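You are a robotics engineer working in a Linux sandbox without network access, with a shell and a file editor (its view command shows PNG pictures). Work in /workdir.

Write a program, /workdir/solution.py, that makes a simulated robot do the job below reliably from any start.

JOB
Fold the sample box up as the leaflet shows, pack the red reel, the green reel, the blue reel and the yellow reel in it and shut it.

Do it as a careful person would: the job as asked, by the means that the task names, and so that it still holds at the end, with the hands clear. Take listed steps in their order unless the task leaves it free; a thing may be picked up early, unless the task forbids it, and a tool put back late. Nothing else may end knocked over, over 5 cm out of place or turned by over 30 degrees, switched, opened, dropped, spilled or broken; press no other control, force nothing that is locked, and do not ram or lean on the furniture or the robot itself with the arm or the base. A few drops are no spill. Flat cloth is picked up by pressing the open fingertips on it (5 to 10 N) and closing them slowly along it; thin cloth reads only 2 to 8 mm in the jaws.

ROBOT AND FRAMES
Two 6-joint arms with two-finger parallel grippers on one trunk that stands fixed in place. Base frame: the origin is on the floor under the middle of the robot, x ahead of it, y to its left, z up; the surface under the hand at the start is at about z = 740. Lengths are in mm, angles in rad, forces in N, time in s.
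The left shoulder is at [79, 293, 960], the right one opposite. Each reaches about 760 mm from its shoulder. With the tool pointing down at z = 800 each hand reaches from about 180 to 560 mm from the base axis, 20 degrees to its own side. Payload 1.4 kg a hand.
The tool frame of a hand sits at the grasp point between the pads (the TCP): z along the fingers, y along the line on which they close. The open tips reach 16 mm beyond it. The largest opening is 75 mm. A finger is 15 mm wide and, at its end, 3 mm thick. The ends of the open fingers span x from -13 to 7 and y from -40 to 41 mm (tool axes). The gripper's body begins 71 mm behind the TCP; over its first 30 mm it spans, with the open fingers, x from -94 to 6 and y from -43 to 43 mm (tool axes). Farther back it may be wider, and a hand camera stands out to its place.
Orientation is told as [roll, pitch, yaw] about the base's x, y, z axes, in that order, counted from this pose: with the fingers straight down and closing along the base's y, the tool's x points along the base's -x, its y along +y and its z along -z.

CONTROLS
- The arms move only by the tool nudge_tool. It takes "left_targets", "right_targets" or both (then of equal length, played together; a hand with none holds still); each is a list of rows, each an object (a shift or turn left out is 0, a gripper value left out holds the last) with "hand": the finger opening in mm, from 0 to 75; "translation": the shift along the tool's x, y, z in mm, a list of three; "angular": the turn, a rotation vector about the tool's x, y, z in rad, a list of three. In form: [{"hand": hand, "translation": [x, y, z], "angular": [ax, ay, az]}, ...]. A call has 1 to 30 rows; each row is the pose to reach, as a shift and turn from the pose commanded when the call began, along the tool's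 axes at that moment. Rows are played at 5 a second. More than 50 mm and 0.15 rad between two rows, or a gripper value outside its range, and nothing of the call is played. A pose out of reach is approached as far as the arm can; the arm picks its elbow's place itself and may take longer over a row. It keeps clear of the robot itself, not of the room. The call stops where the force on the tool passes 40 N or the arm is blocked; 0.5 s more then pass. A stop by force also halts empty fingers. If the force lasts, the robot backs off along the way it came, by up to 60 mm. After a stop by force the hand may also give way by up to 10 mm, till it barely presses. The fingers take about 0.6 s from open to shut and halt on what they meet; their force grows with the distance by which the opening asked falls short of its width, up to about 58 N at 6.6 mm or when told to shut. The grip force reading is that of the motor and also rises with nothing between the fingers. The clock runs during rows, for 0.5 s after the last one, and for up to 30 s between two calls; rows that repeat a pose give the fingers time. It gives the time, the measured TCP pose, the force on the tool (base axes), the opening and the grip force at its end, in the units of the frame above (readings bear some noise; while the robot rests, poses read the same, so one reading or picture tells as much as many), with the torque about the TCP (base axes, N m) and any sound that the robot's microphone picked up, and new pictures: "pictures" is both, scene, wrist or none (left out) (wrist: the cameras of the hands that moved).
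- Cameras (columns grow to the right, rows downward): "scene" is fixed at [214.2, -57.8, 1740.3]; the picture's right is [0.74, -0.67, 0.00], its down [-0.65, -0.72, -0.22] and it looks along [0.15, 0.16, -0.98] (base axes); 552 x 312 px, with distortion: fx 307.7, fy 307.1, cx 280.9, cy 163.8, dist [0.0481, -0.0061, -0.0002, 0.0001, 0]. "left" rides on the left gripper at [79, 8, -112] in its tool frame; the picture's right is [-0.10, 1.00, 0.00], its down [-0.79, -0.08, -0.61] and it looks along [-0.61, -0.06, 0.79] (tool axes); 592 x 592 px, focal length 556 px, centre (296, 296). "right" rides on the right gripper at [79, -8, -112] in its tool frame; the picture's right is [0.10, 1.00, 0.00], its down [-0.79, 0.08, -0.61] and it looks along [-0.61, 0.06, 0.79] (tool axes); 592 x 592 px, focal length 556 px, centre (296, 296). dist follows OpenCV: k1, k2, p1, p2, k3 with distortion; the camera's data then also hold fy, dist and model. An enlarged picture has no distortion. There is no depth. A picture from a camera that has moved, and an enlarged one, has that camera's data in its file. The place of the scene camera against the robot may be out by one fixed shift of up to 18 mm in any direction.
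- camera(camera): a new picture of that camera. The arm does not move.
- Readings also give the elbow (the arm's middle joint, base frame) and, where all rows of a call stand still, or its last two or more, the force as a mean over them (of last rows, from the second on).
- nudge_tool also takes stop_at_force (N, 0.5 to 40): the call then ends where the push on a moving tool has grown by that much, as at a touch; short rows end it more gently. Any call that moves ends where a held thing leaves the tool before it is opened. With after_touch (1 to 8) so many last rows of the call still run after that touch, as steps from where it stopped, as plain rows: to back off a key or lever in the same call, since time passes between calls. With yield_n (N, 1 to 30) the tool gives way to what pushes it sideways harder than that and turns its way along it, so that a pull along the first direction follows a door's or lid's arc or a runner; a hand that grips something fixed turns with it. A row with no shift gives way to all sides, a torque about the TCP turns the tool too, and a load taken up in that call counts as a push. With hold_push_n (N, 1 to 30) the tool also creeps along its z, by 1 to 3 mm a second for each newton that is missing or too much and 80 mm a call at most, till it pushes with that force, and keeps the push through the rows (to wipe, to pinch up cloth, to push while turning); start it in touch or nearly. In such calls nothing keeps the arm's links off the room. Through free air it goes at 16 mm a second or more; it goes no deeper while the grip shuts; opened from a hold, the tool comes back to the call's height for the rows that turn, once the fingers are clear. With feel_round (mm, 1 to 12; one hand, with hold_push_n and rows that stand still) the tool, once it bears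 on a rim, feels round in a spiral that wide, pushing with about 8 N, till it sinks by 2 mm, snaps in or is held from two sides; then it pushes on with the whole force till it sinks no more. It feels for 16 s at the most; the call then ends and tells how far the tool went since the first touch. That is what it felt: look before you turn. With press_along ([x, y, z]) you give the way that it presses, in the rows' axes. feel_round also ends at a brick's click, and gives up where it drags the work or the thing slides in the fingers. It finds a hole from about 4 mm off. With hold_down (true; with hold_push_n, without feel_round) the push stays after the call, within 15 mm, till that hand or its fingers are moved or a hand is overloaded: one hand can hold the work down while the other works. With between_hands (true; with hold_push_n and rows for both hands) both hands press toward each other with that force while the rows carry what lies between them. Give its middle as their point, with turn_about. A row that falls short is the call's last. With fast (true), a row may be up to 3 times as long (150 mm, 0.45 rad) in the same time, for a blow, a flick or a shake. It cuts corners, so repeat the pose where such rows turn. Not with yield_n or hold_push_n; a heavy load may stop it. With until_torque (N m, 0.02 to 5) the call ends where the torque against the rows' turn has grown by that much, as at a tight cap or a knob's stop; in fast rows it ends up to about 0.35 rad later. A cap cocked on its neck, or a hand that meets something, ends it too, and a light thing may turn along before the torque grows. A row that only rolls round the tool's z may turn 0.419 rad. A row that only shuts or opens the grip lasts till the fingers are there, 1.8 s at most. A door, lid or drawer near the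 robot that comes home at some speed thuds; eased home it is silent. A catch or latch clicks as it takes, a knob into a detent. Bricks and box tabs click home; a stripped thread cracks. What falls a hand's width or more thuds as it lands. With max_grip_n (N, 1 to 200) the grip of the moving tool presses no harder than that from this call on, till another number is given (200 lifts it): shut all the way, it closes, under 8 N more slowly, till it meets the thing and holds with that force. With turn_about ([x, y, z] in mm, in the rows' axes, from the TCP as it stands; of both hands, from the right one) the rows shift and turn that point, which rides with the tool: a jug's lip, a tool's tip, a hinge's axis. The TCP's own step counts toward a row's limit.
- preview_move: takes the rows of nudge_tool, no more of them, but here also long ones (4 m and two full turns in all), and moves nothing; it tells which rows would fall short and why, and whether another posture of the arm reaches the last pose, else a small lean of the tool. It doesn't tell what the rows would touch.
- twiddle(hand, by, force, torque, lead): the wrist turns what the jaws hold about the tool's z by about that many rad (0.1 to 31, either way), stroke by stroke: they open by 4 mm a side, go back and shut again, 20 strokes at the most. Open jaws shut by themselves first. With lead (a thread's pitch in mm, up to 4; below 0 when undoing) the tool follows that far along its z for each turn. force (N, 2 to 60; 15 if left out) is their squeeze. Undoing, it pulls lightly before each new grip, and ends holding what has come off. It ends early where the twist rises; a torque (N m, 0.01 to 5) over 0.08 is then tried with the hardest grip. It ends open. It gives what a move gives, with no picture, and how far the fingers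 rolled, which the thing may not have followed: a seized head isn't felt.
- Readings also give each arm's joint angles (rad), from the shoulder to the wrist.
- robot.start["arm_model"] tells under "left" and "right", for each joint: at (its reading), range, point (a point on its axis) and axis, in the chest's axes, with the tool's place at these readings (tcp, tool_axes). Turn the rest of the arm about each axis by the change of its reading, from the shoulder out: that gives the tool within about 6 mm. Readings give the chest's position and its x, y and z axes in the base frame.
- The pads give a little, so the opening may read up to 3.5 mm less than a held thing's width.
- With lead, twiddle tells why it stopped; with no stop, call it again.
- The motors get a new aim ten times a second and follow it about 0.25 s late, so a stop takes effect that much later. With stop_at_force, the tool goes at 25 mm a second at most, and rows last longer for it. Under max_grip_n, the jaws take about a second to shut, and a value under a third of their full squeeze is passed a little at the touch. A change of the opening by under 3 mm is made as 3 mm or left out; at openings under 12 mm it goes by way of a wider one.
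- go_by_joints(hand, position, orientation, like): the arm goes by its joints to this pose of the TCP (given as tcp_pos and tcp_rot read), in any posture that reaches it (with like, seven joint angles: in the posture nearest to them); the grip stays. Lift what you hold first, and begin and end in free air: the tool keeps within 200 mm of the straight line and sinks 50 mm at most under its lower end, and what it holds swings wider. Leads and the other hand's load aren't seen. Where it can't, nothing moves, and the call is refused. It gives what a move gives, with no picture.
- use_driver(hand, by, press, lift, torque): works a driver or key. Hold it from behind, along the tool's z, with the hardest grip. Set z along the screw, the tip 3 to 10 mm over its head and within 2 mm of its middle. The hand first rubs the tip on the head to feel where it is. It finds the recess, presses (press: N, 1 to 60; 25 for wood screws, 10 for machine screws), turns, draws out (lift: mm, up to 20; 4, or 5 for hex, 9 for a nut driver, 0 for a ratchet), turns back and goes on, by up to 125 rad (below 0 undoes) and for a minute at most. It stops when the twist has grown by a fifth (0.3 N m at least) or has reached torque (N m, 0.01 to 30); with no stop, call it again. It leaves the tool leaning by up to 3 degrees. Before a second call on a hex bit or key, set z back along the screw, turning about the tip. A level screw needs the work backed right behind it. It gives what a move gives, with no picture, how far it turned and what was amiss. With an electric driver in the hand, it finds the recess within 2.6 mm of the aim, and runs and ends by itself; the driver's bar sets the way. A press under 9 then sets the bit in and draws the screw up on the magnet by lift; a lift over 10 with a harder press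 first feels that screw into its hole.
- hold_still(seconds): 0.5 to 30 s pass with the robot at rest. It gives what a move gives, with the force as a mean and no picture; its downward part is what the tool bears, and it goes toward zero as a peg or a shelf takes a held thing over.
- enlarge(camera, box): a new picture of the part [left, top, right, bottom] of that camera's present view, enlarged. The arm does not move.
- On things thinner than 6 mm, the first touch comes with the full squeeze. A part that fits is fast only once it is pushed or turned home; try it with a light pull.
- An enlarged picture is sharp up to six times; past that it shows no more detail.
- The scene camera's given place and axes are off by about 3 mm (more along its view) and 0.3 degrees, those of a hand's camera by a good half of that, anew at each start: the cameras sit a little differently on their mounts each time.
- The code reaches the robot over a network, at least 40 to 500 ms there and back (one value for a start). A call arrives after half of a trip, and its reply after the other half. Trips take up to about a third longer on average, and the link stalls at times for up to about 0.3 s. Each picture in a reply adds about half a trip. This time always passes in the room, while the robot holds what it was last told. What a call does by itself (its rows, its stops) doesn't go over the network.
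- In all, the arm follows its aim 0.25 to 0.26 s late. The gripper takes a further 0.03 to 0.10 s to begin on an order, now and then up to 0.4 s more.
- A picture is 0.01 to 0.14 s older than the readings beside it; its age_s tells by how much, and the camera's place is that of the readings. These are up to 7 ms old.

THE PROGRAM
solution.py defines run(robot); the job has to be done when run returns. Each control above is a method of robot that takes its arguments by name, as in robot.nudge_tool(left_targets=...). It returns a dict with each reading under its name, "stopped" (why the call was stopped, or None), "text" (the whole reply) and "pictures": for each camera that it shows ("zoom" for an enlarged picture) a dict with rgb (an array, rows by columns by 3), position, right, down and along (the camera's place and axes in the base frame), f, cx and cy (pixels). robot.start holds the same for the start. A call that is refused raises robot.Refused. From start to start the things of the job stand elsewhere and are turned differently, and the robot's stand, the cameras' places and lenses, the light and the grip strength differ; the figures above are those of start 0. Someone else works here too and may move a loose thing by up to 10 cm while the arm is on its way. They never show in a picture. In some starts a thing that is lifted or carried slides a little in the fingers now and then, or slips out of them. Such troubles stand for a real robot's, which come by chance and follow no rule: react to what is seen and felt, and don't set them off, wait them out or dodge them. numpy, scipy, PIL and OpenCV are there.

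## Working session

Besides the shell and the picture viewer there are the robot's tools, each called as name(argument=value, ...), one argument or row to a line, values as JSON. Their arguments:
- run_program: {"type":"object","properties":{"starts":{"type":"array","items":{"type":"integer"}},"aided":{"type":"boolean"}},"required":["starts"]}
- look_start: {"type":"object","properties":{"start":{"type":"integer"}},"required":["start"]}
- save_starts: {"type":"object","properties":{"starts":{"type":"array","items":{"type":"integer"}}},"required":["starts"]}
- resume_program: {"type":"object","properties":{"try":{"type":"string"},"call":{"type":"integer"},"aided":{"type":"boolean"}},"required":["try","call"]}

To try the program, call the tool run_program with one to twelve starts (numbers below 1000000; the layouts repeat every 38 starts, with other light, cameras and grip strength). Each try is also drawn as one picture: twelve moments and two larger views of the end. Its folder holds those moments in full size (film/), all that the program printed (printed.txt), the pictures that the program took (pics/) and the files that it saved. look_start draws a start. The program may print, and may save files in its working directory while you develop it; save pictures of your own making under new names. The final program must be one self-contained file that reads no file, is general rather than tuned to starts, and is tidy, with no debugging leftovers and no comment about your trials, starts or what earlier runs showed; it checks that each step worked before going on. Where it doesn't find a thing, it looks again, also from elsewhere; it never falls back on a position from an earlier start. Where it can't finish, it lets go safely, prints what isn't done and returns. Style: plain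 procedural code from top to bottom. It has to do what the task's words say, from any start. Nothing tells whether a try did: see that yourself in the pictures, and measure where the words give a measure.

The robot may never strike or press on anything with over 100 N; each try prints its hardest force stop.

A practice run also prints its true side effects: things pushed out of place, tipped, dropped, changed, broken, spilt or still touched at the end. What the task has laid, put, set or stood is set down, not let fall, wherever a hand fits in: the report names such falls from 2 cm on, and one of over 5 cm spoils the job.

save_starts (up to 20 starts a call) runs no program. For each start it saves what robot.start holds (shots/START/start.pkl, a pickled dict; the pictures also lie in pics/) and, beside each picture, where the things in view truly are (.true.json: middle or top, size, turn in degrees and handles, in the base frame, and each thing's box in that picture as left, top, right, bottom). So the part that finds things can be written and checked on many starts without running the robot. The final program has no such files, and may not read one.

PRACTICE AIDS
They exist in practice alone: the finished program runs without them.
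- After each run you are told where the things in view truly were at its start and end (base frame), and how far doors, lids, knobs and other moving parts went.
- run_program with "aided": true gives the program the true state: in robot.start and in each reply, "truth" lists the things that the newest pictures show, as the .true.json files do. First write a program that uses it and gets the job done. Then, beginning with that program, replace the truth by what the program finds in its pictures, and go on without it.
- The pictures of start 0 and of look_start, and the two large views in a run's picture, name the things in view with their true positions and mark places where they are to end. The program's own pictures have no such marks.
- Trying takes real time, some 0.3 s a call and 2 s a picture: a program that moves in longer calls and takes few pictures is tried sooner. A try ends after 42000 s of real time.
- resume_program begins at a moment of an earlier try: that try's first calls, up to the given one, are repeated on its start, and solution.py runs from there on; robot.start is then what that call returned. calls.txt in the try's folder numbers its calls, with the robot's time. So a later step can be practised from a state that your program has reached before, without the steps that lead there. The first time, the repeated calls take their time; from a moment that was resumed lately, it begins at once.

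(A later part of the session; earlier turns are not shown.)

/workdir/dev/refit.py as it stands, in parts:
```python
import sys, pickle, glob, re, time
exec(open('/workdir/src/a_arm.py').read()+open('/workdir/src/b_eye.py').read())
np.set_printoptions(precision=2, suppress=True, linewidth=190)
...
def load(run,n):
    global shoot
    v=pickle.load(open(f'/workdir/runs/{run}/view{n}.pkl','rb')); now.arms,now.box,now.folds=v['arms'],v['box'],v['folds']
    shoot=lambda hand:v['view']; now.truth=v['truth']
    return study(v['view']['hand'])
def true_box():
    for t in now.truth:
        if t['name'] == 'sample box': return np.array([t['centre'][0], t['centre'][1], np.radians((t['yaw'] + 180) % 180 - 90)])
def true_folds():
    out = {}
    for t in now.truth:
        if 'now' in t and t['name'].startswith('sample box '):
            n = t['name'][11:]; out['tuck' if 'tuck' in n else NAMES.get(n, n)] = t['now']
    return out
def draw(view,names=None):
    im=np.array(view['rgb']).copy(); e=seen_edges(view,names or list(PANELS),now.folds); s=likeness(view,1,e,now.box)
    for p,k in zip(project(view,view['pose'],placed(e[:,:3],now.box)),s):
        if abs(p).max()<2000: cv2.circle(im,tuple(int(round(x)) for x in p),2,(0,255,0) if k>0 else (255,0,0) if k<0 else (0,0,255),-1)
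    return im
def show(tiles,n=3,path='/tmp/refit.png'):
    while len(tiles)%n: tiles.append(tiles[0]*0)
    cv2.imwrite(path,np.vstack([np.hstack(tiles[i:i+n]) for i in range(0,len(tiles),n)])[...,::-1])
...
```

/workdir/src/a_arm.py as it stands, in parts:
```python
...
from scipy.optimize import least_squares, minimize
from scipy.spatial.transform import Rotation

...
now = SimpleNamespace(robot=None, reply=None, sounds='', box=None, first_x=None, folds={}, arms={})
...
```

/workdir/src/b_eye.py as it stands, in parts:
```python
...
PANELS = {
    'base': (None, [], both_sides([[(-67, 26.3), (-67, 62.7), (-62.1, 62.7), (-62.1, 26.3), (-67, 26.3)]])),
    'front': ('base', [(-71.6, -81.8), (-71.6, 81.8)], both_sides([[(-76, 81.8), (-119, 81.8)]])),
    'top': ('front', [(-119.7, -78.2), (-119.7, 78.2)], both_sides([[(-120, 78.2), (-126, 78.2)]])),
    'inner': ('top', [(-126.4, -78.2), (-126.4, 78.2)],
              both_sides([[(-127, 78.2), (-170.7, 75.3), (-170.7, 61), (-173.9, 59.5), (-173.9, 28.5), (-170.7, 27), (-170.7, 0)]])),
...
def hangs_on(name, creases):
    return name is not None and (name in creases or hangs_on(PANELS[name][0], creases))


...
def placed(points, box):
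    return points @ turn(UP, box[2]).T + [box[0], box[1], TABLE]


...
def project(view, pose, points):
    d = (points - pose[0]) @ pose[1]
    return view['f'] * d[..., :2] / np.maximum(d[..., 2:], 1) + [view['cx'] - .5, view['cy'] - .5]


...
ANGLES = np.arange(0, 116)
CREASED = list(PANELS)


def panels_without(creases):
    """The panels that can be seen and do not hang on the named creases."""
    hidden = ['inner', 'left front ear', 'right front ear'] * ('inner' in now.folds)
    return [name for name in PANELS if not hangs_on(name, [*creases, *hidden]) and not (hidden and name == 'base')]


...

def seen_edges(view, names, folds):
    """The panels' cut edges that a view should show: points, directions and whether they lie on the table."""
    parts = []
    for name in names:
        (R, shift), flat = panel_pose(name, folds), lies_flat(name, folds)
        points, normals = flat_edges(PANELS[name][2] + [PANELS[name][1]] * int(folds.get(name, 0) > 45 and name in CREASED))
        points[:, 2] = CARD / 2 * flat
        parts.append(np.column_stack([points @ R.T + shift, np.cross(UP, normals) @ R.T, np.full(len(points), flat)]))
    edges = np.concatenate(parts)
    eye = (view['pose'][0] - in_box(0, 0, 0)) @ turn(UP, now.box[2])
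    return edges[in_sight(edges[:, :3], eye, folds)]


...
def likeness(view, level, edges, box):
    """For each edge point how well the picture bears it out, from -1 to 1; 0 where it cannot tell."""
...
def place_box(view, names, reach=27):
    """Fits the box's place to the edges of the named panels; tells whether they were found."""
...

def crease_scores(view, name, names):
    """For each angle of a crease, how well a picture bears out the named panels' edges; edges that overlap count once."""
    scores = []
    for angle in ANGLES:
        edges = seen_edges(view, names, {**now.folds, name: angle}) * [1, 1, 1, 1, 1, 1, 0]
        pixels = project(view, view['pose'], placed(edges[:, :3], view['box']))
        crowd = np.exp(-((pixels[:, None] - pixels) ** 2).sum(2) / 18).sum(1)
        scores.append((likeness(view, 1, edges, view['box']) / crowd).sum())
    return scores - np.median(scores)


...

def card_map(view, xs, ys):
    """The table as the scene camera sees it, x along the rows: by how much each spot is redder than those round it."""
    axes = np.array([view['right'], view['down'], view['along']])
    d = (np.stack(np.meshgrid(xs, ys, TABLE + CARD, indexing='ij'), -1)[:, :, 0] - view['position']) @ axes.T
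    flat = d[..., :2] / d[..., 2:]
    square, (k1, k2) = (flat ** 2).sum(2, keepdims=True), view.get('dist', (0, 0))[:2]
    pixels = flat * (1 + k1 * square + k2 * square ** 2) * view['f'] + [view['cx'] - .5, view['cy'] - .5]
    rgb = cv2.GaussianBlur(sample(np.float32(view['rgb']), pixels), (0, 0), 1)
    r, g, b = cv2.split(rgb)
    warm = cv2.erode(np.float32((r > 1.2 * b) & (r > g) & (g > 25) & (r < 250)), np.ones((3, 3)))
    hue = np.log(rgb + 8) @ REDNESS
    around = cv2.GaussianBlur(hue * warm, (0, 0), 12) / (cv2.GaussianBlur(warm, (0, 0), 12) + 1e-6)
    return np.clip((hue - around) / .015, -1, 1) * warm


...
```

```bash
cd /workdir; for f in cut all; do echo "$f: nofit $(grep -o 'no fit' /tmp/e_$f.txt | wc -l) wrong $(grep -o '!!' /tmp/e_$f.txt | wc -l) NO $(grep -c ' NO' /tmp/e_$f.txt)"; done; paste -d'\n' /tmp/e_cut.txt /tmp/e_all.txt | awk 'NR%2==1{a=$0} NR%2==0{ if (a ~ /=/ || a ~ /no fit/ || $0 ~ /no fit/ || NR%10==0) print a "\n        " substr($0,9)}' | sed 's/left //g; s/right //g' | cut -c1-150 | head -100
```

```text
cut: nofit 8 wrong 6 NO 0
all: nofit 10 wrong 9 NO 0
103 69 l [ 4.0 -6.3 -1.0 1.00] [ 3.5 -4.6 -0.9 1.00] side=0(0)
         [ 4.0 -6.3 -1.0 1.00] [ 3.5 -4.6 -0.9 1.00] side=0(0)
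103 80 l [ 2.2 -4.6 -1.2 1.00] [ 2.9 -4.7 -1.0 1.00] side=21(21)
         [ 2.2 -4.6 -1.2 1.00] [ 2.9 -4.7 -1.0 1.00] side=21(21)
103 123 l [ 3.8 -5.4 -1.5 0.98] [ 3.3 -5.3 -1.4 0.97] side=73(73)
        l [ 3.8 -5.4 -1.5 0.98] [ 3.3 -5.3 -1.4 0.97] side=73(73)
103 128 r [ 4.9 -4.6 -1.6 1.00] [ 4.8 -5.5 -1.6 1.00] side=0(0)
        r [ 4.9 -4.4 -1.6 1.00] [ 4.8 -6.0 -1.6 1.00] side=0(0)
103 139 r [ 3.8 -5.2 -1.6 1.00] [ 4.2 -5.6 -1.6 1.00] side=23(20)
        r [ 3.8 -5.2 -1.6 1.00] [ 4.3 -5.6 -1.7 1.00] side=23(20)
103 174 r [ 4.0 -4.2 -1.6 0.97] [no fit] [ 4.3 -5.4 -1.7 0.86] side=75(74)
        r [ 4.0 -4.3 -1.7 0.99] [no fit] [ 4.2 -5.6 -1.7 0.89] side=75(74)
103 179 l [ 3.0 -4.1 -1.9 0.92] [ 3.3 -4.2 -1.5 0.88] side=74(73) front ear=0(0) back ear=1(0)
        l [ 3.3 -5.4 -1.3 0.93] [ 3.2 -4.2 -1.4 0.92] side=73(73) front ear=1(0) back ear=4(0)
103 208 l [ 4.0 -3.7 -1.7 0.88] [ 3.5 -3.7 -1.6 0.90] side=75(74) front ear=94(93) back ear=93(93)
        l [ 4.1 -3.7 -1.7 0.90] [ 3.4 -4.2 -1.7 0.97] side=75(74) front ear=94(93) back ear=94(93)
103 215 r [ 4.5 -3.3 -1.5 0.92] [no fit] [ 4.8 -5.3 -1.7 0.85] side=75(74) front ear=1(-0) back ear=1(-0)
        r [ 4.6 -3.4 -1.5 0.93] [ 4.9 -5.8 -1.6 0.83] [ 4.7 -5.2 -1.6 0.87] side=75(74) front ear=0(-0) back ear=1(-0)
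103 243 r [ 4.3 -5.1 -1.4 0.97] [ 4.1 -6.3 -1.6 0.98] side=75(74) front ear=65(64) back ear=94(94)
        r [ 4.3 -5.1 -1.4 0.98] [ 4.2 -6.3 -1.6 0.98] side=75(74) front ear=65(64) back ear=94(94)
103 248 l [ 3.0 -7.0 -1.7 1.00] [ 2.9 -6.2 -2.3 0.98] side=73(74) front=1(0)
        l [ 3.0 -7.0 -1.6 1.00] [ 2.8 -5.6 -1.7 0.99] side=73(74) front=0(0)
103 260 l [ 3.1 -7.6 -1.3 0.94] [ 2.9 -6.4 -1.0 0.97] side=74(74) front=32(31)
        l [ 3.1 -7.6 -1.4 0.96] [ 2.9 -6.4 -1.0 0.98] side=73(74) front=32(31)
103 331 l [-21.5 -6.0 -1.7 0.63] [-17.2  6.9 -1.9 0.71] [no fit] [no fit] [-20.8 -2.9 -0.6 0.70] [-19.4 -3.7 -1.7 0.74] side=73(74) front=66(52)!!
        l [no fit] [no fit] [-17.4  5.6 -1.8 0.64] [-18.6  7.7 -0.2 0.64] [-20.7 -4.5 -0.2 0.71] [no fit] side=111(74)!! front=67(52)!!
103 349 l [-16.7 -6.2 -1.6 0.74] [-17.0  6.1 -1.4 0.71] [no fit] [no fit] [-21.2 -5.4 -0.5 0.60] [-19.2 -5.4 -1.6 0.73] side=74(74) front=66(51)!!
        l [-17.6 -5.1 -0.7 0.62] [no fit] [-17.8  4.6 -1.5 0.56] [-17.9  5.9 -1.8 0.58] [-21.7 -3.0 -1.3 0.62] [no fit] side=86(74)!! front=67(51)!!
103 418 l [-19.8 -5.8  1.9 0.63] [-17.2 -0.8  0.1 0.79] [-18.0  7.7  0.6 0.65] [-18.0  7.6  0.8 0.65] [-20.1  0.7  0.6 0.67] [-19.3 -2.1 -1.3 0.75] si
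        l [-17.8 -9.5  7.7 0.68] [no fit] [-18.3  7.9  0.7 0.64] [-18.1  7.7  0.8 0.61] [-20.2  0.6  0.6 0.70] [-19.1 -2.2 -1.3 0.68] side=70(78)!! fr
103 436 l [-17.4 -3.9 -1.6 0.72] [no fit] [no fit] [-19.5 10.9 -0.3 0.58] [-21.8 -1.2 -1.2 0.66] [-19.8 -3.4 -1.7 0.70] side=72(74) front=66(51)!!
        l [-17.3 -3.6 -1.4 0.69] [no fit] [-18.8  6.2 -1.2 0.55] [no fit] [-21.7 -2.5 -0.9 0.68] [no fit] side=71(74) front=66(51)!!
105 375 l [ 4.7 -2.7 -0.7 0.84] [ 5.8 -2.7 -0.8 0.75] tuck=1(0)
        l [ 4.7 -2.7 -0.7 0.84] [ 5.8 -2.7 -0.8 0.76] tuck=1(0)
105 386 l [ 4.5 -2.3 -1.7 0.81] [ 5.5 -2.3 -1.8 0.74] tuck=21(22)
        l [ 4.5 -2.3 -1.7 0.81] [ 5.5 -2.3 -1.8 0.74] tuck=21(22)
105 419 l [ 3.2 -2.2 -1.6 0.84] [ 4.4 -2.8 -1.7 0.74] tuck=26(25)
        l [ 3.2 -2.2 -1.6 0.84] [ 4.4 -2.9 -1.6 0.74] tuck=26(25)
105 453 l [ 4.2 -1.3 -1.6 0.88] [ 5.4 -2.1 -1.5 0.77] tuck=83(82)
        l [ 4.2 -1.4 -1.6 0.89] [ 5.4 -2.2 -1.5 0.77] tuck=79(82)
105 458 l [ 4.4 -1.9 -1.4 1.00] [ 4.1 -1.4 -1.5 0.97] wing=0(0)
        l [ 4.4 -1.8 -1.4 0.98] [ 3.9 -1.6 -1.5 0.98] wing=0(0)
105 469 l [ 4.5 -2.0 -1.2 1.00] [ 5.0 -1.8 -1.5 0.97] wing=22(21)
        l [ 5.2 -2.1 -1.2 1.00] [ 5.1 -1.8 -1.5 0.98] wing=22(21)
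105 508 l [ 4.3 -1.9 -1.4 1.00] [ 4.8 -1.7 -1.5 1.00] wing=94(91)
        l [ 4.5 -1.9 -1.3 1.00] [ 4.6 -1.5 -1.6 1.00] wing=93(91)
105 513 r [ 5.4 -0.3 -1.5 1.00] [ 2.9 -0.9 -1.0 1.00] wing=2(0)
        r [ 5.5 -0.4 -1.5 1.00] [ 5.0 -0.2 -1.5 0.96] wing=0(0)
105 524 r [ 5.5 -1.4 -1.6 1.00] [ 5.9 -2.7 -1.5 1.00] wing=3(0)
        r [ 5.5 -1.5 -1.6 1.00] [ 5.2 -2.7 -1.6 1.00] wing=3(0)
105 535 r [ 5.4 -1.5 -0.9 1.00] [ 4.3 -1.9 -0.9 1.00] wing=7(5)
        r [ 5.3 -1.6 -0.8 1.00] [ 4.2 -1.7 -1.0 1.00] wing=7(5)
105 546 r [ 4.9 -1.7 -0.5 1.00] [ 3.6 -2.1 -0.5 1.00] wing=27(26)
        r [ 4.9 -1.6 -0.6 1.00] [ 3.7 -2.2 -0.5 1.00] wing=27(26)
105 584 r [ 5.6 -1.7 -1.6 1.00] [ 4.1 -2.4 -1.4 1.00] wing=93(92)
        r [ 5.6 -1.9 -1.6 1.00] [ 4.1 -2.3 -1.5 1.00] wing=93(92)
105 603 l [ 2.4 -6.3 -0.6 1.00] [ 2.5 -5.4 -1.0 1.00] [ 3.9 -8.1 -0.4 1.00] [ 5.5 -4.5 -0.7 1.00] back=1(-0)
        l [ 2.2 -6.3 -0.7 1.00] [ 2.3 -4.6 -1.1 1.00] [ 4.0 -7.6 -0.5 1.00] [ 5.5 -5.4 -0.5 1.00] back=1(-0)
105 607 l [ 2.4 -6.3 -0.5 0.99] [ 2.4 -5.4 -0.9 1.00] [ 4.1 -6.2 -0.8 0.99] [ 5.3 -5.8 -0.7 1.00] [ 2.7 -6.1 -0.7 0.99] [ 2.0 -4.9 -0.8 1.00]
        l [ 2.1 -6.2 -0.6 1.00] [ 2.2 -4.8 -1.3 1.00] [ 4.0 -6.1 -0.9 0.99] [ 5.4 -5.8 -0.6 1.00] [ 2.4 -6.3 -0.7 1.00] [ 2.1 -4.3 -1.2 1.00]
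105 646 l [ 3.5 -6.3 -0.4 1.00] [ 1.7 -5.8 -1.6 1.00] [ 5.0 -8.3 -0.2 1.00] [ 5.6 -5.4 -0.1 1.00] back=38(35)
        l [ 2.8 -6.9 -0.9 1.00] [ 3.0 -5.1 -1.1 1.00] [ 4.6 -7.6 -0.1 1.00] [ 5.8 -5.4 -0.1 1.00] back=34(35)
105 672 l [ 1.9 -6.1 -0.2 1.00] [ 2.7 -5.8 -0.4 0.99]
        l [ 1.9 -6.2 -0.4 1.00] [ 2.4 -4.6 -1.0 1.00]
105 727 r [ 3.7 -3.2 -1.9 0.99] [ 3.5 -4.3 -1.4 0.98]
        r [ 3.2 -2.4 -1.9 0.99] [ 3.7 -4.8 -1.8 0.99]
105 760 l [ 2.9 -6.1 -1.7 1.00] [ 2.9 -5.6 -1.8 1.00] [ 8.4 -8.6 -2.2 0.94] [ 8.3 -7.1 -1.7 0.87] back=15(35)!!
        l [ 2.3 -5.9 -1.3 1.00] [10.9 -5.2 -1.4 0.99] [ 8.2 -7.2 -2.3 0.96] [ 8.2 -7.4 -1.5 0.90] back=46(35)!!
105 794 l [ 3.5 -6.0 -1.6 0.98] [ 3.1 -5.9 -1.8 0.99]
        l [ 3.3 -6.2 -1.4 0.99] [10.8 -4.0 -0.9 0.99]
105 808 l [ 4.5 -7.4 -1.5 1.00] [ 2.6 -5.9 -1.6 1.00] [ 8.9 -9.1 -1.6 0.95] [ 8.4 -8.2 -0.9 0.86] back=16(35)!!
        l [10.8 -7.5 -1.5 0.98] [12.0 -5.4 -0.4 0.97] [ 9.9 -9.5 -1.0 0.98] [ 8.2 -8.7 -0.5 0.89] back=34(35)
105 892 l [ 5.5 -6.7 -1.1 0.98] [ 3.9 -5.8 -1.2 0.99] [ 9.7 -7.9 -0.2 0.99] [ 9.6 -6.3 -0.9 0.93] back=33(32)
        l [10.2 -6.8 -1.7 0.98] [11.2 -5.0 -0.8 0.99] [ 9.5 -7.9 -1.0 1.00] [ 9.3 -6.8 -0.8 0.94] back=46(32)!!
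107 375 l [ 3.9 -2.6 -0.9 0.83] [ 5.5 -3.2 -0.8 0.79] tuck=1(0)
        l [ 4.0 -2.9 -0.8 0.85] [ 5.5 -3.2 -0.8 0.79] tuck=1(0)
107 386 l [ 4.5 -2.0 -1.6 0.84] [ 5.0 -1.7 -1.6 0.76] tuck=24(22)
        l [ 4.5 -2.0 -1.6 0.84] [ 5.0 -1.8 -1.5 0.76] tuck=24(22)
107 432 l [ 3.4 -1.5 -1.4 0.88] [ 4.2 -1.6 -1.5 0.77] tuck=56(57)
        l [ 3.4 -1.5 -1.4 0.89] [ 4.2 -1.6 -1.5 0.77] tuck=56(57)
107 437 l [ 3.7 -1.9 -1.3 0.99] [ 2.4 -1.5 -1.4 0.96] wing=0(0)
        l [ 3.8 -2.0 -1.2 0.99] [ 5.6 -1.9 -1.1 0.95] wing=3(0)
107 448 l [ 3.8 -2.2 -1.3 1.00] [ 1.7 -1.3 -1.4 0.96] wing=24(21)
        l [ 4.1 -2.4 -1.4 0.99] [ 4.8 -1.0 -1.5 0.96] wing=21(21)
107 487 l [ 4.2 -2.6 -1.2 1.00] [ 5.2 -2.7 -1.5 0.96] wing=95(92)
        l [ 4.2 -2.5 -1.2 1.00] [ 5.4 -2.9 -1.4 0.98] wing=94(92)
107 492 r [ 5.4 -1.3 -1.3 1.00] [ 4.6 -2.3 -1.1 1.00] wing=0(0)
        r [ 5.5 -1.2 -1.3 1.00] [ 4.6 -2.4 -1.0 1.00] wing=0(0)
107 508 r [ 5.5 -1.7 -0.6 1.00] [ 4.6 -1.7 -0.8 1.00] wing=7(5)
        r [ 5.3 -1.3 -0.8 1.00] [ 4.8 -1.7 -0.8 1.00] wing=7(5)
107 524 r [ 4.8 -1.0 -1.2 1.00] [ 5.6 -1.4 -1.2 1.00] wing=26(26)
        r [ 4.9 -1.2 -1.2 1.00] [ 5.7 -1.3 -1.3 1.00] wing=26(26)
107 562 r [ 5.8 -1.7 -1.1 1.00] [ 5.4 -1.5 -1.2 0.97] wing=93(93)
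        r [ 5.8 -1.7 -1.1 1.00] [ 5.4 -1.6 -1.2 0.98] wing=93(93)
107 581 l [ 3.6 -5.8 -1.3 1.00] [ 2.3 -5.5 -1.7 1.00] [ 4.1 -7.6 -0.5 1.00] [ 5.0 -4.3 -0.8 1.00] back=1(-0)
        l [ 2.4 -5.8 -0.9 1.00] [ 2.2 -4.6 -1.3 1.00] [ 4.4 -7.1 -0.3 1.00] [ 5.2 -4.4 -0.9 1.00] back=1(-0)
107 585 l [ 1.9 -5.3 -0.5 0.99] [ 1.6 -5.4 -1.3 1.00] [ 4.3 -6.0 -0.7 0.99] [ 4.9 -5.2 -0.9 0.99] [ 1.9 -5.8 -0.5 1.00] [ 2.7 -5.2 -0.9 1.00]
        l [ 2.1 -5.7 -0.7 1.00] [ 2.2 -4.6 -1.3 1.00] [ 4.3 -6.1 -0.7 0.99] [ 4.9 -4.7 -1.1 0.99] [ 2.3 -6.1 -0.5 1.00] [ 2.1 -4.1 -1.4 1.00]
107 624 l [ 2.7 -6.1 -0.7 1.00] [ 2.9 -5.4 -0.9 1.00] [ 4.3 -8.4 -0.6 1.00] [ 5.0 -4.9 -0.7 1.00] back=36(34)
        l [ 2.6 -6.5 -0.7 1.00] [ 2.7 -4.6 -1.0 1.00] [ 4.2 -7.7 -0.5 1.00] [ 5.2 -4.7 -0.8 1.00] back=33(34)
```

```bash
cd /workdir; python3 - <<'E'
p='src/b_eye.py'; s=open(p).read()
s=s.replace("\nCREASED = list(PANELS)","")
s=s.replace('''def seen_edges(view, names, folds):
    """The panels' cut edges that a view should show: points, directions and whether they lie on the table."""''','''def seen_edges(view, names, folds, creased=()):
    """The panels' cut edges and some creases, as far as a view should show them: points, directions and whether they lie on the table."""''')
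s=s.replace("[PANELS[name][1]] * int(folds.get(name, 0) > 45 and name in CREASED))","[PANELS[name][1]] * (name in creased))")
a=s.index("def crease_scores"); b=s.index("def card_map")
s=s[:a]+'''def support(views, names, angles, creased=()):
    """How well the pictures bear out the named panels' edges with some creases at these angles; edges that overlap count once."""
    total = 0
    for view in views:
        edges = seen_edges(view, names, {**now.folds, **angles}, creased) * [1, 1, 1, 1, 1, 1, 0]
        pixels = project(view, view['pose'], placed(edges[:, :3], view['box']))
        crowd = np.exp(-cdist(pixels, pixels, 'sqeuclidean') / 18).sum(1)
        total += (likeness(view, 1, edges, view['box']) / crowd).sum()
    return total


def read_creases(views, creases):
    """Sets the creases to the angles that fit the pictures best; tells whether all of them were found."""
    for i, name in enumerate(creases):
        names = panels_without([crease for crease in creases[i + 1:] if hangs_on(crease, [name])])
        scores = np.array([support(views, names, {name: angle}) for angle in ANGLES])
        best = np.argmax(scores - .03 * np.abs(ANGLES - now.folds.get(name, 0)))
        if scores[best] < np.median(scores) + 3:
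            return False
        now.folds[name] = float(ANGLES[best])
    return True


'''+s[b:]
s=s.replace("from scipy.spatial.transform","from scipy.spatial.transform")
open(p,'w').write(s)
p='src/a_arm.py'; s=open(p).read()
s=s.replace("from scipy.spatial.transform","from scipy.spatial.distance import cdist\nfrom scipy.spatial.transform"); open(p,'w').write(s)
E
cat > dev/lidfit.py <<'E'
exec(open('/workdir/dev/refit.py').read().split("if __name__")[0])
tiles=[]
for run,n in [a.split(':') for a in sys.argv[1:]]:
    v=load(glob.glob(f'/workdir/runs/{run}*')[0].split('/')[-1],n); t=true_folds(); now.folds.update(back=87,lid=75)
    ok=place_box(v,panels_without(['back'])); v['box']=now.box; t0=time.time()
    names=[k for k in PANELS if hangs_on(k,['back']) or 'side' in k]
    G=[(b,a-b) for b in range(24,60,3) for a in range(b,b+60,2)]+[(b,l) for b in (81,84,87,90) for l in range(51,98,2)]
    for creased in (),('lid','tuck','left wing','right wing'):
        S=np.array([support([v],names,dict(back=b,lid=l),creased) for b,l in G]); o=np.argsort(-S); A=np.array(G).sum(1)
        far=[k for k in o if abs(A[k]-A[o[0]])>8][:2]
        print(run,n,ok,((now.box-true_box())*[1,1,57.3]).round(1),'true',t.get('back'),t.get('lid'),[(G[k],round(float(S[k]),1)) for k in [*o[:2],*far]],round(float(np.median(S)),1),round(time.time()-t0))
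    now.folds.update(back=G[o[0]][0],lid=G[o[0]][1]); tiles.append(draw(v,names))
show(tiles,3)
E
python3 dev/lidfit.py 109:735 109:801 109:925 109:1011 106:761 106:878
```

```text
109 735 True [ 3.7 -4.  -0.9] true 34.1 -0.6 [((33, 0), 40.7), ((33, 2), 40.6), ((24, 18), 34.0), ((39, 58), 31.9)] 24.0 2
109 735 True [ 3.7 -4.  -0.9] true 34.1 -0.6 [((33, 0), 45.7), ((33, 2), 45.3), ((90, 91), 36.8), ((24, 18), 36.8)] 24.8 4
109 801 True [ 3.4 -3.1 -1.2] true 46.3 30.2 [((45, 34), 45.9), ((48, 30), 45.0), ((39, 54), 36.0), ((42, 50), 35.8)] 25.6 2
109 801 True [ 3.4 -3.1 -1.2] true 46.3 30.2 [((48, 28), 53.2), ((45, 32), 53.0), ((33, 52), 39.6), ((39, 46), 38.7)] 23.7 4
109 925 True [ 5.3 -4.1 -0.3] true 85.8 78.8 [((87, 85), 29.2), ((84, 87), 29.0), ((90, 53), 26.3), ((87, 55), 26.3)] 17.3 2
109 925 True [ 5.3 -4.1 -0.3] true 85.8 78.8 [((87, 93), 39.1), ((90, 91), 38.8), ((90, 75), 33.8), ((87, 79), 32.6)] 14.2 4
109 1011 True [ 4.8 -4.7 -1.5] true 87.3 92.3 [((90, 51), 29.3), ((90, 89), 28.9), ((90, 89), 28.9), ((87, 93), 28.4)] 19.5 2
109 1011 True [ 4.8 -4.7 -1.5] true 87.3 92.3 [((90, 89), 49.0), ((90, 91), 48.7), ((90, 51), 30.0), ((90, 53), 29.2)] 16.0 4
106 761 True [ 4.5 -3.3 -1.8] true 34.6 -0.4 [((33, 2), 40.5), ((33, 4), 39.2), ((36, 56), 31.1), ((39, 52), 30.4)] 23.1 2
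106 761 True [ 4.5 -3.3 -1.8] true 34.6 -0.4 [((33, 2), 47.9), ((30, 8), 44.6), ((90, 91), 38.8), ((90, 87), 37.9)] 23.6 4
106 878 False [ 13.  -10.7  -6.3] true 86.6 84.6 [((36, 50), 11.7), ((39, 46), 11.7), ((87, 71), 11.1), ((90, 69), 10.9)] 3.5 2
106 878 False [ 13.  -10.7  -6.3] true 86.6 84.6 [((90, 93), 15.6), ((87, 95), 15.2), ((90, 81), 11.0), ((90, 83), 10.7)] -1.4 4
```

```bash
cd /workdir; wc -l src/*.py; cat b.sh; ls runs | tail -5
```

```text
  371 src/a_arm.py
  421 src/b_eye.py
  282 src/c_steps.py
  111 src/c_z_front.py
  108 src/c_zy_reels.py
  133 src/c_zz_lid.py
   40 src/d_job.py
    4 src/e0.py
    6 src/e1.py
   13 src/e2.py
   20 src/e3.py
   15 src/e4.py
   32 src/e5.py
    8 src/e6.py
    4 src/e7.py
   11 src/e8.py
  190 src/y_aid.py
 1769 total
#!/bin/bash
# usage: b.sh experiment [mock start]
cd /workdir; cat src/a_arm.py src/b_eye.py src/c_*.py src/d_job.py src/y_aid.py src/$1.py > solution.py
MOCK=1 python3 dev/mock.py ${2:-18} 2>&1 | grep -v -e "^ *[~^]" -e "^  File" -e Traceback | tail -${3:-8}
105_start3
106_start3
107_start3
108_start3
109_start3
```

```bash
cd /workdir; cat src/a_arm.py
```

```text
"""Folds a roll-front mailer from its flat blank, packs four reels in it and shuts it.

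Lengths are in mm.  The box frame has its origin on the table under the middle of the box's
floor, u towards the lid, v to the left and z up.
"""
import re
from types import SimpleNamespace

import cv2
import numpy as np
from scipy.optimize import least_squares, minimize
from scipy.spatial.distance import cdist
from scipy.spatial.transform import Rotation

TABLE = 740.0
HANDS = ('left', 'right')
SIDE = {'left': 1, 'right': -1}
OTHER = {'left': 'right', 'right': 'left'}
X, Y, UP = np.eye(3)

# What is known at present: the box's place (x, y, heading), the angles of its creases in degrees, and the arms.
now = SimpleNamespace(robot=None, reply=None, sounds='', box=None, first_x=None, folds={}, arms={})


class Trouble(Exception):
    """A step did not go as planned."""


# ---------------------------------------------------------------- kinematics

JOINTS = [0, 1, 3, 4, 5, 6]                                  # the joints that move
STIFFNESS = np.array([80, 80, 80, 10, 10, 10.0])             # N m / rad
FRICTION = np.array([4, 13, 11, 10, 8, 8.0]) / 1000          # rad by which a joint trails its aim
PLAY = np.array([2.4, 0, 0, 0, 0, 0]) / 1000                 # backlash behind the encoders, rad
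FLEX = 0.1                                                   # give behind the encoders, as a share of the motor's
# An arm's errors: joint zeros, shift and turn of its foot, shift and turn of its camera.
ERROR_SPREAD = np.array([.01, .03, .03, .06, .03, .03, 8, 4, 3, .012, .02, .025, 1.3, 1.3, 1.3, .003, .003, .003])


def turn(axis, angle):
    x, y, z = axis
    cross = np.array([[0, -z, y], [z, 0, -x], [-y, x, 0]])
    return np.eye(3) + np.sin(angle) * cross + (1 - np.cos(angle)) * cross @ cross


def matrix(rotvec):
    return Rotation.from_rotvec(rotvec).as_matrix()


def vector(rotation):
    return Rotation.from_matrix(rotation).as_rotvec()


DOWN = np.diag([-1.0, 1.0, -1.0])


def facing(heading, lean=0.0):
    """Tool axes with the camera looking along the heading and the fingers leaning that way."""
    return turn(UP, heading) @ turn(Y, -lean) @ DOWN


def forward(arm, q):
    """Nominal tool position, tool axes and Jacobian at the joint angles q."""
    R, shift, points, axes = np.eye(3), np.zeros(3), [], []
    for point, axis, angle in zip(arm.points, arm.axes, q - arm.zero):
        points.append(R @ point + shift)
        axes.append(R @ axis)
        step = turn(axis, angle)
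        shift, R = shift + R @ (point - step @ point), R @ step
    p, axes = R @ arm.tcp + shift, np.array(axes)
    return p, R @ arm.tool, np.vstack([np.cross(axes, p - np.array(points)).T, axes.T])


def inverse(arm, p, R, q):
    """Joint angles near q that put the tool at a true pose, and how far they miss it."""
    foot, tilt = arm.points[0], matrix(arm.error[9:12])
    p, R = foot + tilt.T @ (p - foot - arm.error[6:9]), tilt.T @ R
    weight = np.array([1, 1, 1, 200, 200, 200.0])
    for _ in range(60):
        at, axes, J = forward(arm, q)
        miss = np.r_[p - at, vector(R @ axes.T)] * weight
        if np.abs(miss).max() < .05:
            break
        J = J * weight[:, None]
        step = np.linalg.solve(J.T @ J + 25 * np.eye(6), J.T @ miss)
        q = q + step * min(1, .4 / np.abs(step).max())
    return q, np.abs(miss).max()


def true_pose(arm, q, error=None):
    """Tool pose at the true joint angles q, with the foot where it really stands."""
    error = arm.error if error is None else error
    p, R, _ = forward(arm, q)
    foot, tilt = arm.points[0], matrix(error[9:12])
    return foot + error[6:9] + tilt @ (p - foot), tilt @ R


def joints_read(hand):
    return np.array(now.reply[hand + '_joint angles'])[JOINTS]


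def joints_unflexed(hand):
    """The joint readings, less the give that the encoders do not see."""
    arm, q = now.arms[hand], joints_read(hand)
    return q - FLEX * (arm.aim - q) - PLAY * arm.trail / FRICTION


def tool_pose(hand):
    arm = now.arms[hand]
    return true_pose(arm, joints_unflexed(hand) + arm.error[:6])


def opening(hand):
    return now.reply[hand + '_opening']


# ---------------------------------------------------------------- motion

def call(control, **arguments):
    try:
        reply = getattr(now.robot, control)(**arguments)
    except now.robot.Refused as refusal:
        raise Trouble(f'{control} was refused: {refusal}')
    if 'left_tcp_pos' in reply:
        now.reply = reply
    now.sounds += ' '.join(line for line in reply['text'].split('\n') if line.startswith('heard'))
    return reply


def way(at, axes, tip=(0, 0, 0), push=(0, 0, 0), jaw=None, rows=None, twist=(0, 0, 0)):
    """A waypoint: the tool point `tip` is to be at `at`, and to give the force `push` and the torque `twist` (N mm)."""
    return dict(at=np.array(at, float), axes=axes, tip=np.array(tip, float), push=np.array(push, float), jaw=jaw, rows=rows,
                twist=np.array(twist, float))


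def take_reading(hand):
    """Takes the arm's measured pose for its commanded one, as the robot does after a stop."""
    arm = now.arms[hand]
    arm.sent = np.array(now.reply[hand + '_tcp_pos']), Rotation.from_euler('xyz', now.reply[hand + '_tcp_rot']).as_matrix() @ DOWN
    arm.aim, arm.trail = joints_read(hand), np.zeros(6)
    arm.q = arm.aim + arm.error[:6]
    arm.goal = way(*true_pose(arm, arm.q))


def anchor(hand):
    """Commands the arm to where it is, so that the next rows start from a known pose."""
    take_reading(hand)
    call('go_by_joints', hand=hand, position=list(now.reply[hand + '_tcp_pos']), orientation=list(now.reply[hand + '_tcp_rot']))


def set_up(robot):
    now.robot, now.reply = robot, robot.start
    chest = np.array(robot.start['chest position'])
    for hand in HANDS:
        model = robot.start['arm_model'][hand]
        axes = np.array(model['axis'])[JOINTS]
        now.arms[hand] = SimpleNamespace(
            zero=np.array(model['at'])[JOINTS], limits=np.array(model['range'])[JOINTS],
            points=np.array(model['point'])[JOINTS] + chest, axes=axes / np.linalg.norm(axes, axis=1)[:, None],
            tcp=np.array(model['tcp']) + chest, tool=Rotation.from_matrix(np.array(model['tool_axes']).T).as_matrix(),
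            error=np.zeros(18))
        anchor(hand)


def between(start, end, step, angle, least=1):
    """Poses from just after `start` up to `end`, at most a step and an angle apart."""
    swing = vector(start[1].T @ end[1])
    n = int(max(least, np.ceil(np.linalg.norm(end[0] - start[0]) / step), np.ceil(np.linalg.norm(swing) / angle)))
    return [(start[0] + (end[0] - start[0]) * i / n, start[1] @ matrix(swing * i / n)) for i in range(1, n + 1)]


def filled_in(hand, ways, step):
    """One waypoint for each row of the path through `ways`."""
    last, rows = now.arms[hand].goal, []
    for w in ways:
        if w['jaw'] is None:
            w = dict(w, jaw=last['jaw'])
        jaw = opening(hand) if last['jaw'] is None else last['jaw']
        start = last['at'] + last['axes'] @ (w['tip'] - last['tip']), last['axes']
        poses = between(start, (w['at'], w['axes']), step, .11, w['rows'] or max(1, np.linalg.norm(w['push'] - last['push']) // 6))
        for i, (at, axes) in enumerate(poses, 1):
            share = i / len(poses)
            push, twist = (last[key] + (w[key] - last[key]) * share for key in ('push', 'twist'))
            rows.append(way(at, axes, w['tip'], push, None if w['jaw'] is None else jaw + (w['jaw'] - jaw) * share, twist=twist))
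        last = w
    return rows


def aims(hand, rows):
    """For each row the joints' aim, led by their friction and by the give that its push needs."""
    arm = now.arms[hand]
    q, trail, out = arm.q, arm.trail, []
    for row in rows:
        reached, miss = inverse(arm, row['at'] - row['axes'] @ row['tip'], row['axes'], q)
        q, trail = reached, np.clip(trail + 3 * (reached - q), -FRICTION, FRICTION)
        _, R, J = forward(arm, q)
        torque = J.T @ np.r_[row['push'], np.cross(R @ row['tip'], row['push']) + row['twist']] / 1000
        aim = q - arm.error[:6] + (1 + FLEX) * (trail + torque / STIFFNESS) + PLAY * trail / FRICTION
        room = np.minimum(aim - arm.limits[:, 0], arm.limits[:, 1] - aim).min()
        out.append(SimpleNamespace(q=q, trail=trail, aim=aim, goal=row, room=room if miss < 1 else -1, pose=forward(arm, aim)[:2]))
    return out


def move(step=30, settle=1, options=None, **paths):
    """Moves the named hands through their waypoints together."""
    rows = {hand: filled_in(hand, ways if isinstance(ways, list) else [ways], step) for hand, ways in paths.items()}
    count = max(map(len, rows.values())) + settle
    plans = {hand: aims(hand, r + r[-1:] * (count - len(r))) for hand, r in rows.items()}
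    for hand, plan in plans.items():
        if min(row.room for row in plan) < 0:
            raise Trouble(f'the {hand} hand cannot reach {min(plan, key=lambda row: row.room).goal["at"].round()}')
    while count:
        count -= play({hand: plan[-count:] for hand, plan in plans.items()}, options or {})


def play(plans, options):
    """Sends as much of the plans as one call takes, and tells how many of their rows are done."""
    targets, numbers, poses = {hand: [] for hand in plans}, [], {hand: now.arms[hand].sent for hand in plans}
    for number, rows in enumerate(zip(*plans.values())):
        parts = max(len(between(poses[hand], row.pose, 48, .145)) for hand, row in zip(plans, rows))
        if len(numbers) + parts > 30:
            break
        numbers += [number] * parts
        for hand, row in zip(plans, rows):
            start, axes = now.arms[hand].sent
            jaw = {} if row.goal['jaw'] is None else {'hand': float(np.clip(row.goal['jaw'], 0, 75))}
            targets[hand] += [dict(jaw, translation=(axes.T @ (p - start)).tolist(), angular=vector(axes.T @ R).tolist())
                              for p, R in between(poses[hand], row.pose, 48, .145, parts)]
            poses[hand] = row.pose
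    reply = call('nudge_tool', **{hand + '_targets': rows for hand, rows in targets.items()}, **options)
    if reply['stopped'] or 'out of reach' in reply['text']:
        idle = {hand: now.arms[hand].goal for hand in HANDS if hand not in plans}
        for hand in HANDS:
            take_reading(hand)
        slipped = re.search(r'row (\d+) \((\w+) hand\): the held thing left', reply['text'])
        if not slipped or not targets[slipped[2]][int(slipped[1]) - 1].get('hand'):
            raise Trouble(f"a move was cut short: {reply['stopped'] or 'out of reach'}")
        if idle:                                             # the open fingers only brushed something: carry on
            move(**idle)
        return numbers[int(slipped[1]) - 1]
    for hand, plan in plans.items():
        arm, row = now.arms[hand], plan[numbers[-1]]
        arm.sent, arm.q, arm.trail, arm.aim, arm.goal = row.pose, row.q, row.trail, row.aim, row.goal
    return numbers[-1] + 1


def lag(hand):
    """How far the tool's point is from its waypoint."""
    w = now.arms[hand].goal
    p, R = tool_pose(hand)
    return w['at'] - p - R @ w['tip']


def needed_push(hand, most):
    """The push that takes up most of the hand's lag."""
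    arm = now.arms[hand]
    _, R, J = forward(arm, arm.q)
    J = J[:3] + np.cross(J[3:].T, R @ arm.goal['tip']).T
    push = arm.goal['push'] + .7 * np.linalg.solve(J * (1 + FLEX) / STIFFNESS @ J.T / 1000, lag(hand))
    return push * min(1, most / np.linalg.norm(push))


def travel(hand, goal, height=885):
    """Waypoints up, across in joint space and down to the goal."""
    arm = now.arms[hand]
    ends = []
    for w in arm.goal, goal:
        p = w['at'] - w['axes'] @ w['tip']
        ends.append((np.array([p[0], p[1], max(p[2], height)]), w['axes']))
    lowest, highest = (arm.limits + [.04, -.04]).T + arm.error[:6]
    start, end = inverse(arm, *ends[0], arm.q)[0], posture(hand, *ends[1])
    ways = []
    for q in np.linspace(start, end, int(np.abs(end - start).max() / .15) + 2):
        p, R = true_pose(arm, q)
        q = inverse(arm, np.maximum(p, [-np.inf, -np.inf, height]), R, q)[0]
        ways.append(way(*true_pose(arm, np.clip(q, lowest, highest))))
    ways[-1]['jaw'] = goal['jaw']
    return ways + [goal]


def posture(hand, p, R):
    """The elbow-up joint angles for a pose, with the wrist rolled the short way."""
    arm = now.arms[hand]
    reach = p - arm.points[0]
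    azimuth = np.arctan2(reach[1], reach[0])
    heading = np.arctan2(-R[0, 1], R[1, 1])
    roll = (heading - azimuth + np.pi) % (2 * np.pi) - np.pi
    sense = np.sign(arm.axes[0][2])
    return inverse(arm, p, R, np.array([sense * azimuth, .6, 1.7, 1, 1.57, -sense * roll]))[0]


def in_reach(hand, w, margin=.04):
    arm, p = now.arms[hand], w['at'] - w['axes'] @ w['tip']
    q, miss = inverse(arm, p, w['axes'], posture(hand, p, w['axes']))
    q = q - arm.error[:6]
    return miss < 1 and np.minimum(q - arm.limits[:, 0], arm.limits[:, 1] - q).min() > margin


def park(*hands):
    for hand in hands:
        move(**{hand: travel(hand, way([250, SIDE[hand] * 300, 930], facing(0), jaw=75))})


def raised(w, height):
    return dict(w, at=w['at'] + UP * height)


def stay(hand, push):
    """The waypoint where a hand has really got to."""
    w = now.arms[hand].goal
    return dict(w, at=w['at'] - lag(hand), push=np.array(push, float), twist=np.zeros(3), rows=3)


def grip(hand, w, force):
    """Shuts the fingers at a waypoint and tells the opening that is left."""
    now.arms[hand].goal['jaw'] = 0
    move(settle=2, options=dict(max_grip_n=force), **{hand: dict(w, jaw=0, rows=5)})
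    return opening(hand)


def lift_off(hand, height=70):
    w = now.arms[hand].goal
    move(**{hand: [way(w['at'], w['axes'], w['tip']), way(w['at'] + UP * height, w['axes'], w['tip'])]})


def work(hand, ways, holder=None, most=16, down=None, least=None):
    """Takes a hand through waypoints with whatever push they need, while the holder takes that push up."""
    held = holder and now.arms[holder].goal
    for w in ways:
        push = needed_push(hand, most)
        if least is not None:
            push = push + least * max(0, 1 - push @ least / (least @ least))
        paths = {hand: dict(w, push=push if down is None else np.r_[push[:2], -down])}
        if holder:
            level = paths[hand]['push'] * [1, 1, 0] * .7
            paths[holder] = dict(held, push=held['push'] * UP - level, twist=-np.cross(w['at'] - held['at'], level) * UP)
        move(**paths)


def ease_off(hand, ways, holder):
    """Takes a hand back through waypoints while its push dies away."""
    push, held = now.arms[hand].goal['push'], now.arms[holder].goal
    move(**{hand: [dict(w, push=push * max(0, 1 - 2 * i / len(ways))) for i, w in enumerate(ways, 1)],
            holder: dict(held, push=held['push'] * UP, twist=np.zeros(3), rows=len(ways) // 2)})


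def let_go():
    """Takes both hands off whatever they were at, and parks them."""
    for hand in HANDS:
        eased = dict(stay(hand, (0, 0, 0)), jaw=None)
        move(options=dict(max_grip_n=200), **{hand: [eased, dict(eased, jaw=min(75, opening(hand) + 20))]})
    for hand in sorted(HANDS, key=lambda hand: -tool_pose(hand)[0][2]):
        p, R = tool_pose(hand)
        for back, up in (25, 60), (25, 30), (0, 30), (25, 0):
            ways = [way(p - R[:, 2] * back, R), way(p - R[:, 2] * back + UP * up, R)]
            if p[2] < 915 and min(row.room for row in aims(hand, filled_in(hand, ways, 12))) > 0:
                move(step=12, **{hand: ways})
                break
        anchor(hand)
        park(hand)


def in_box(u, v, z):
    """A point of the box frame in the base frame."""
    return turn(UP, now.box[2]) @ [u, v, z] + [now.box[0], now.box[1], TABLE]


def with_box(axes):
    """Axes or a direction of the box frame in the base frame."""
    return turn(UP, now.box[2]) @ axes
```

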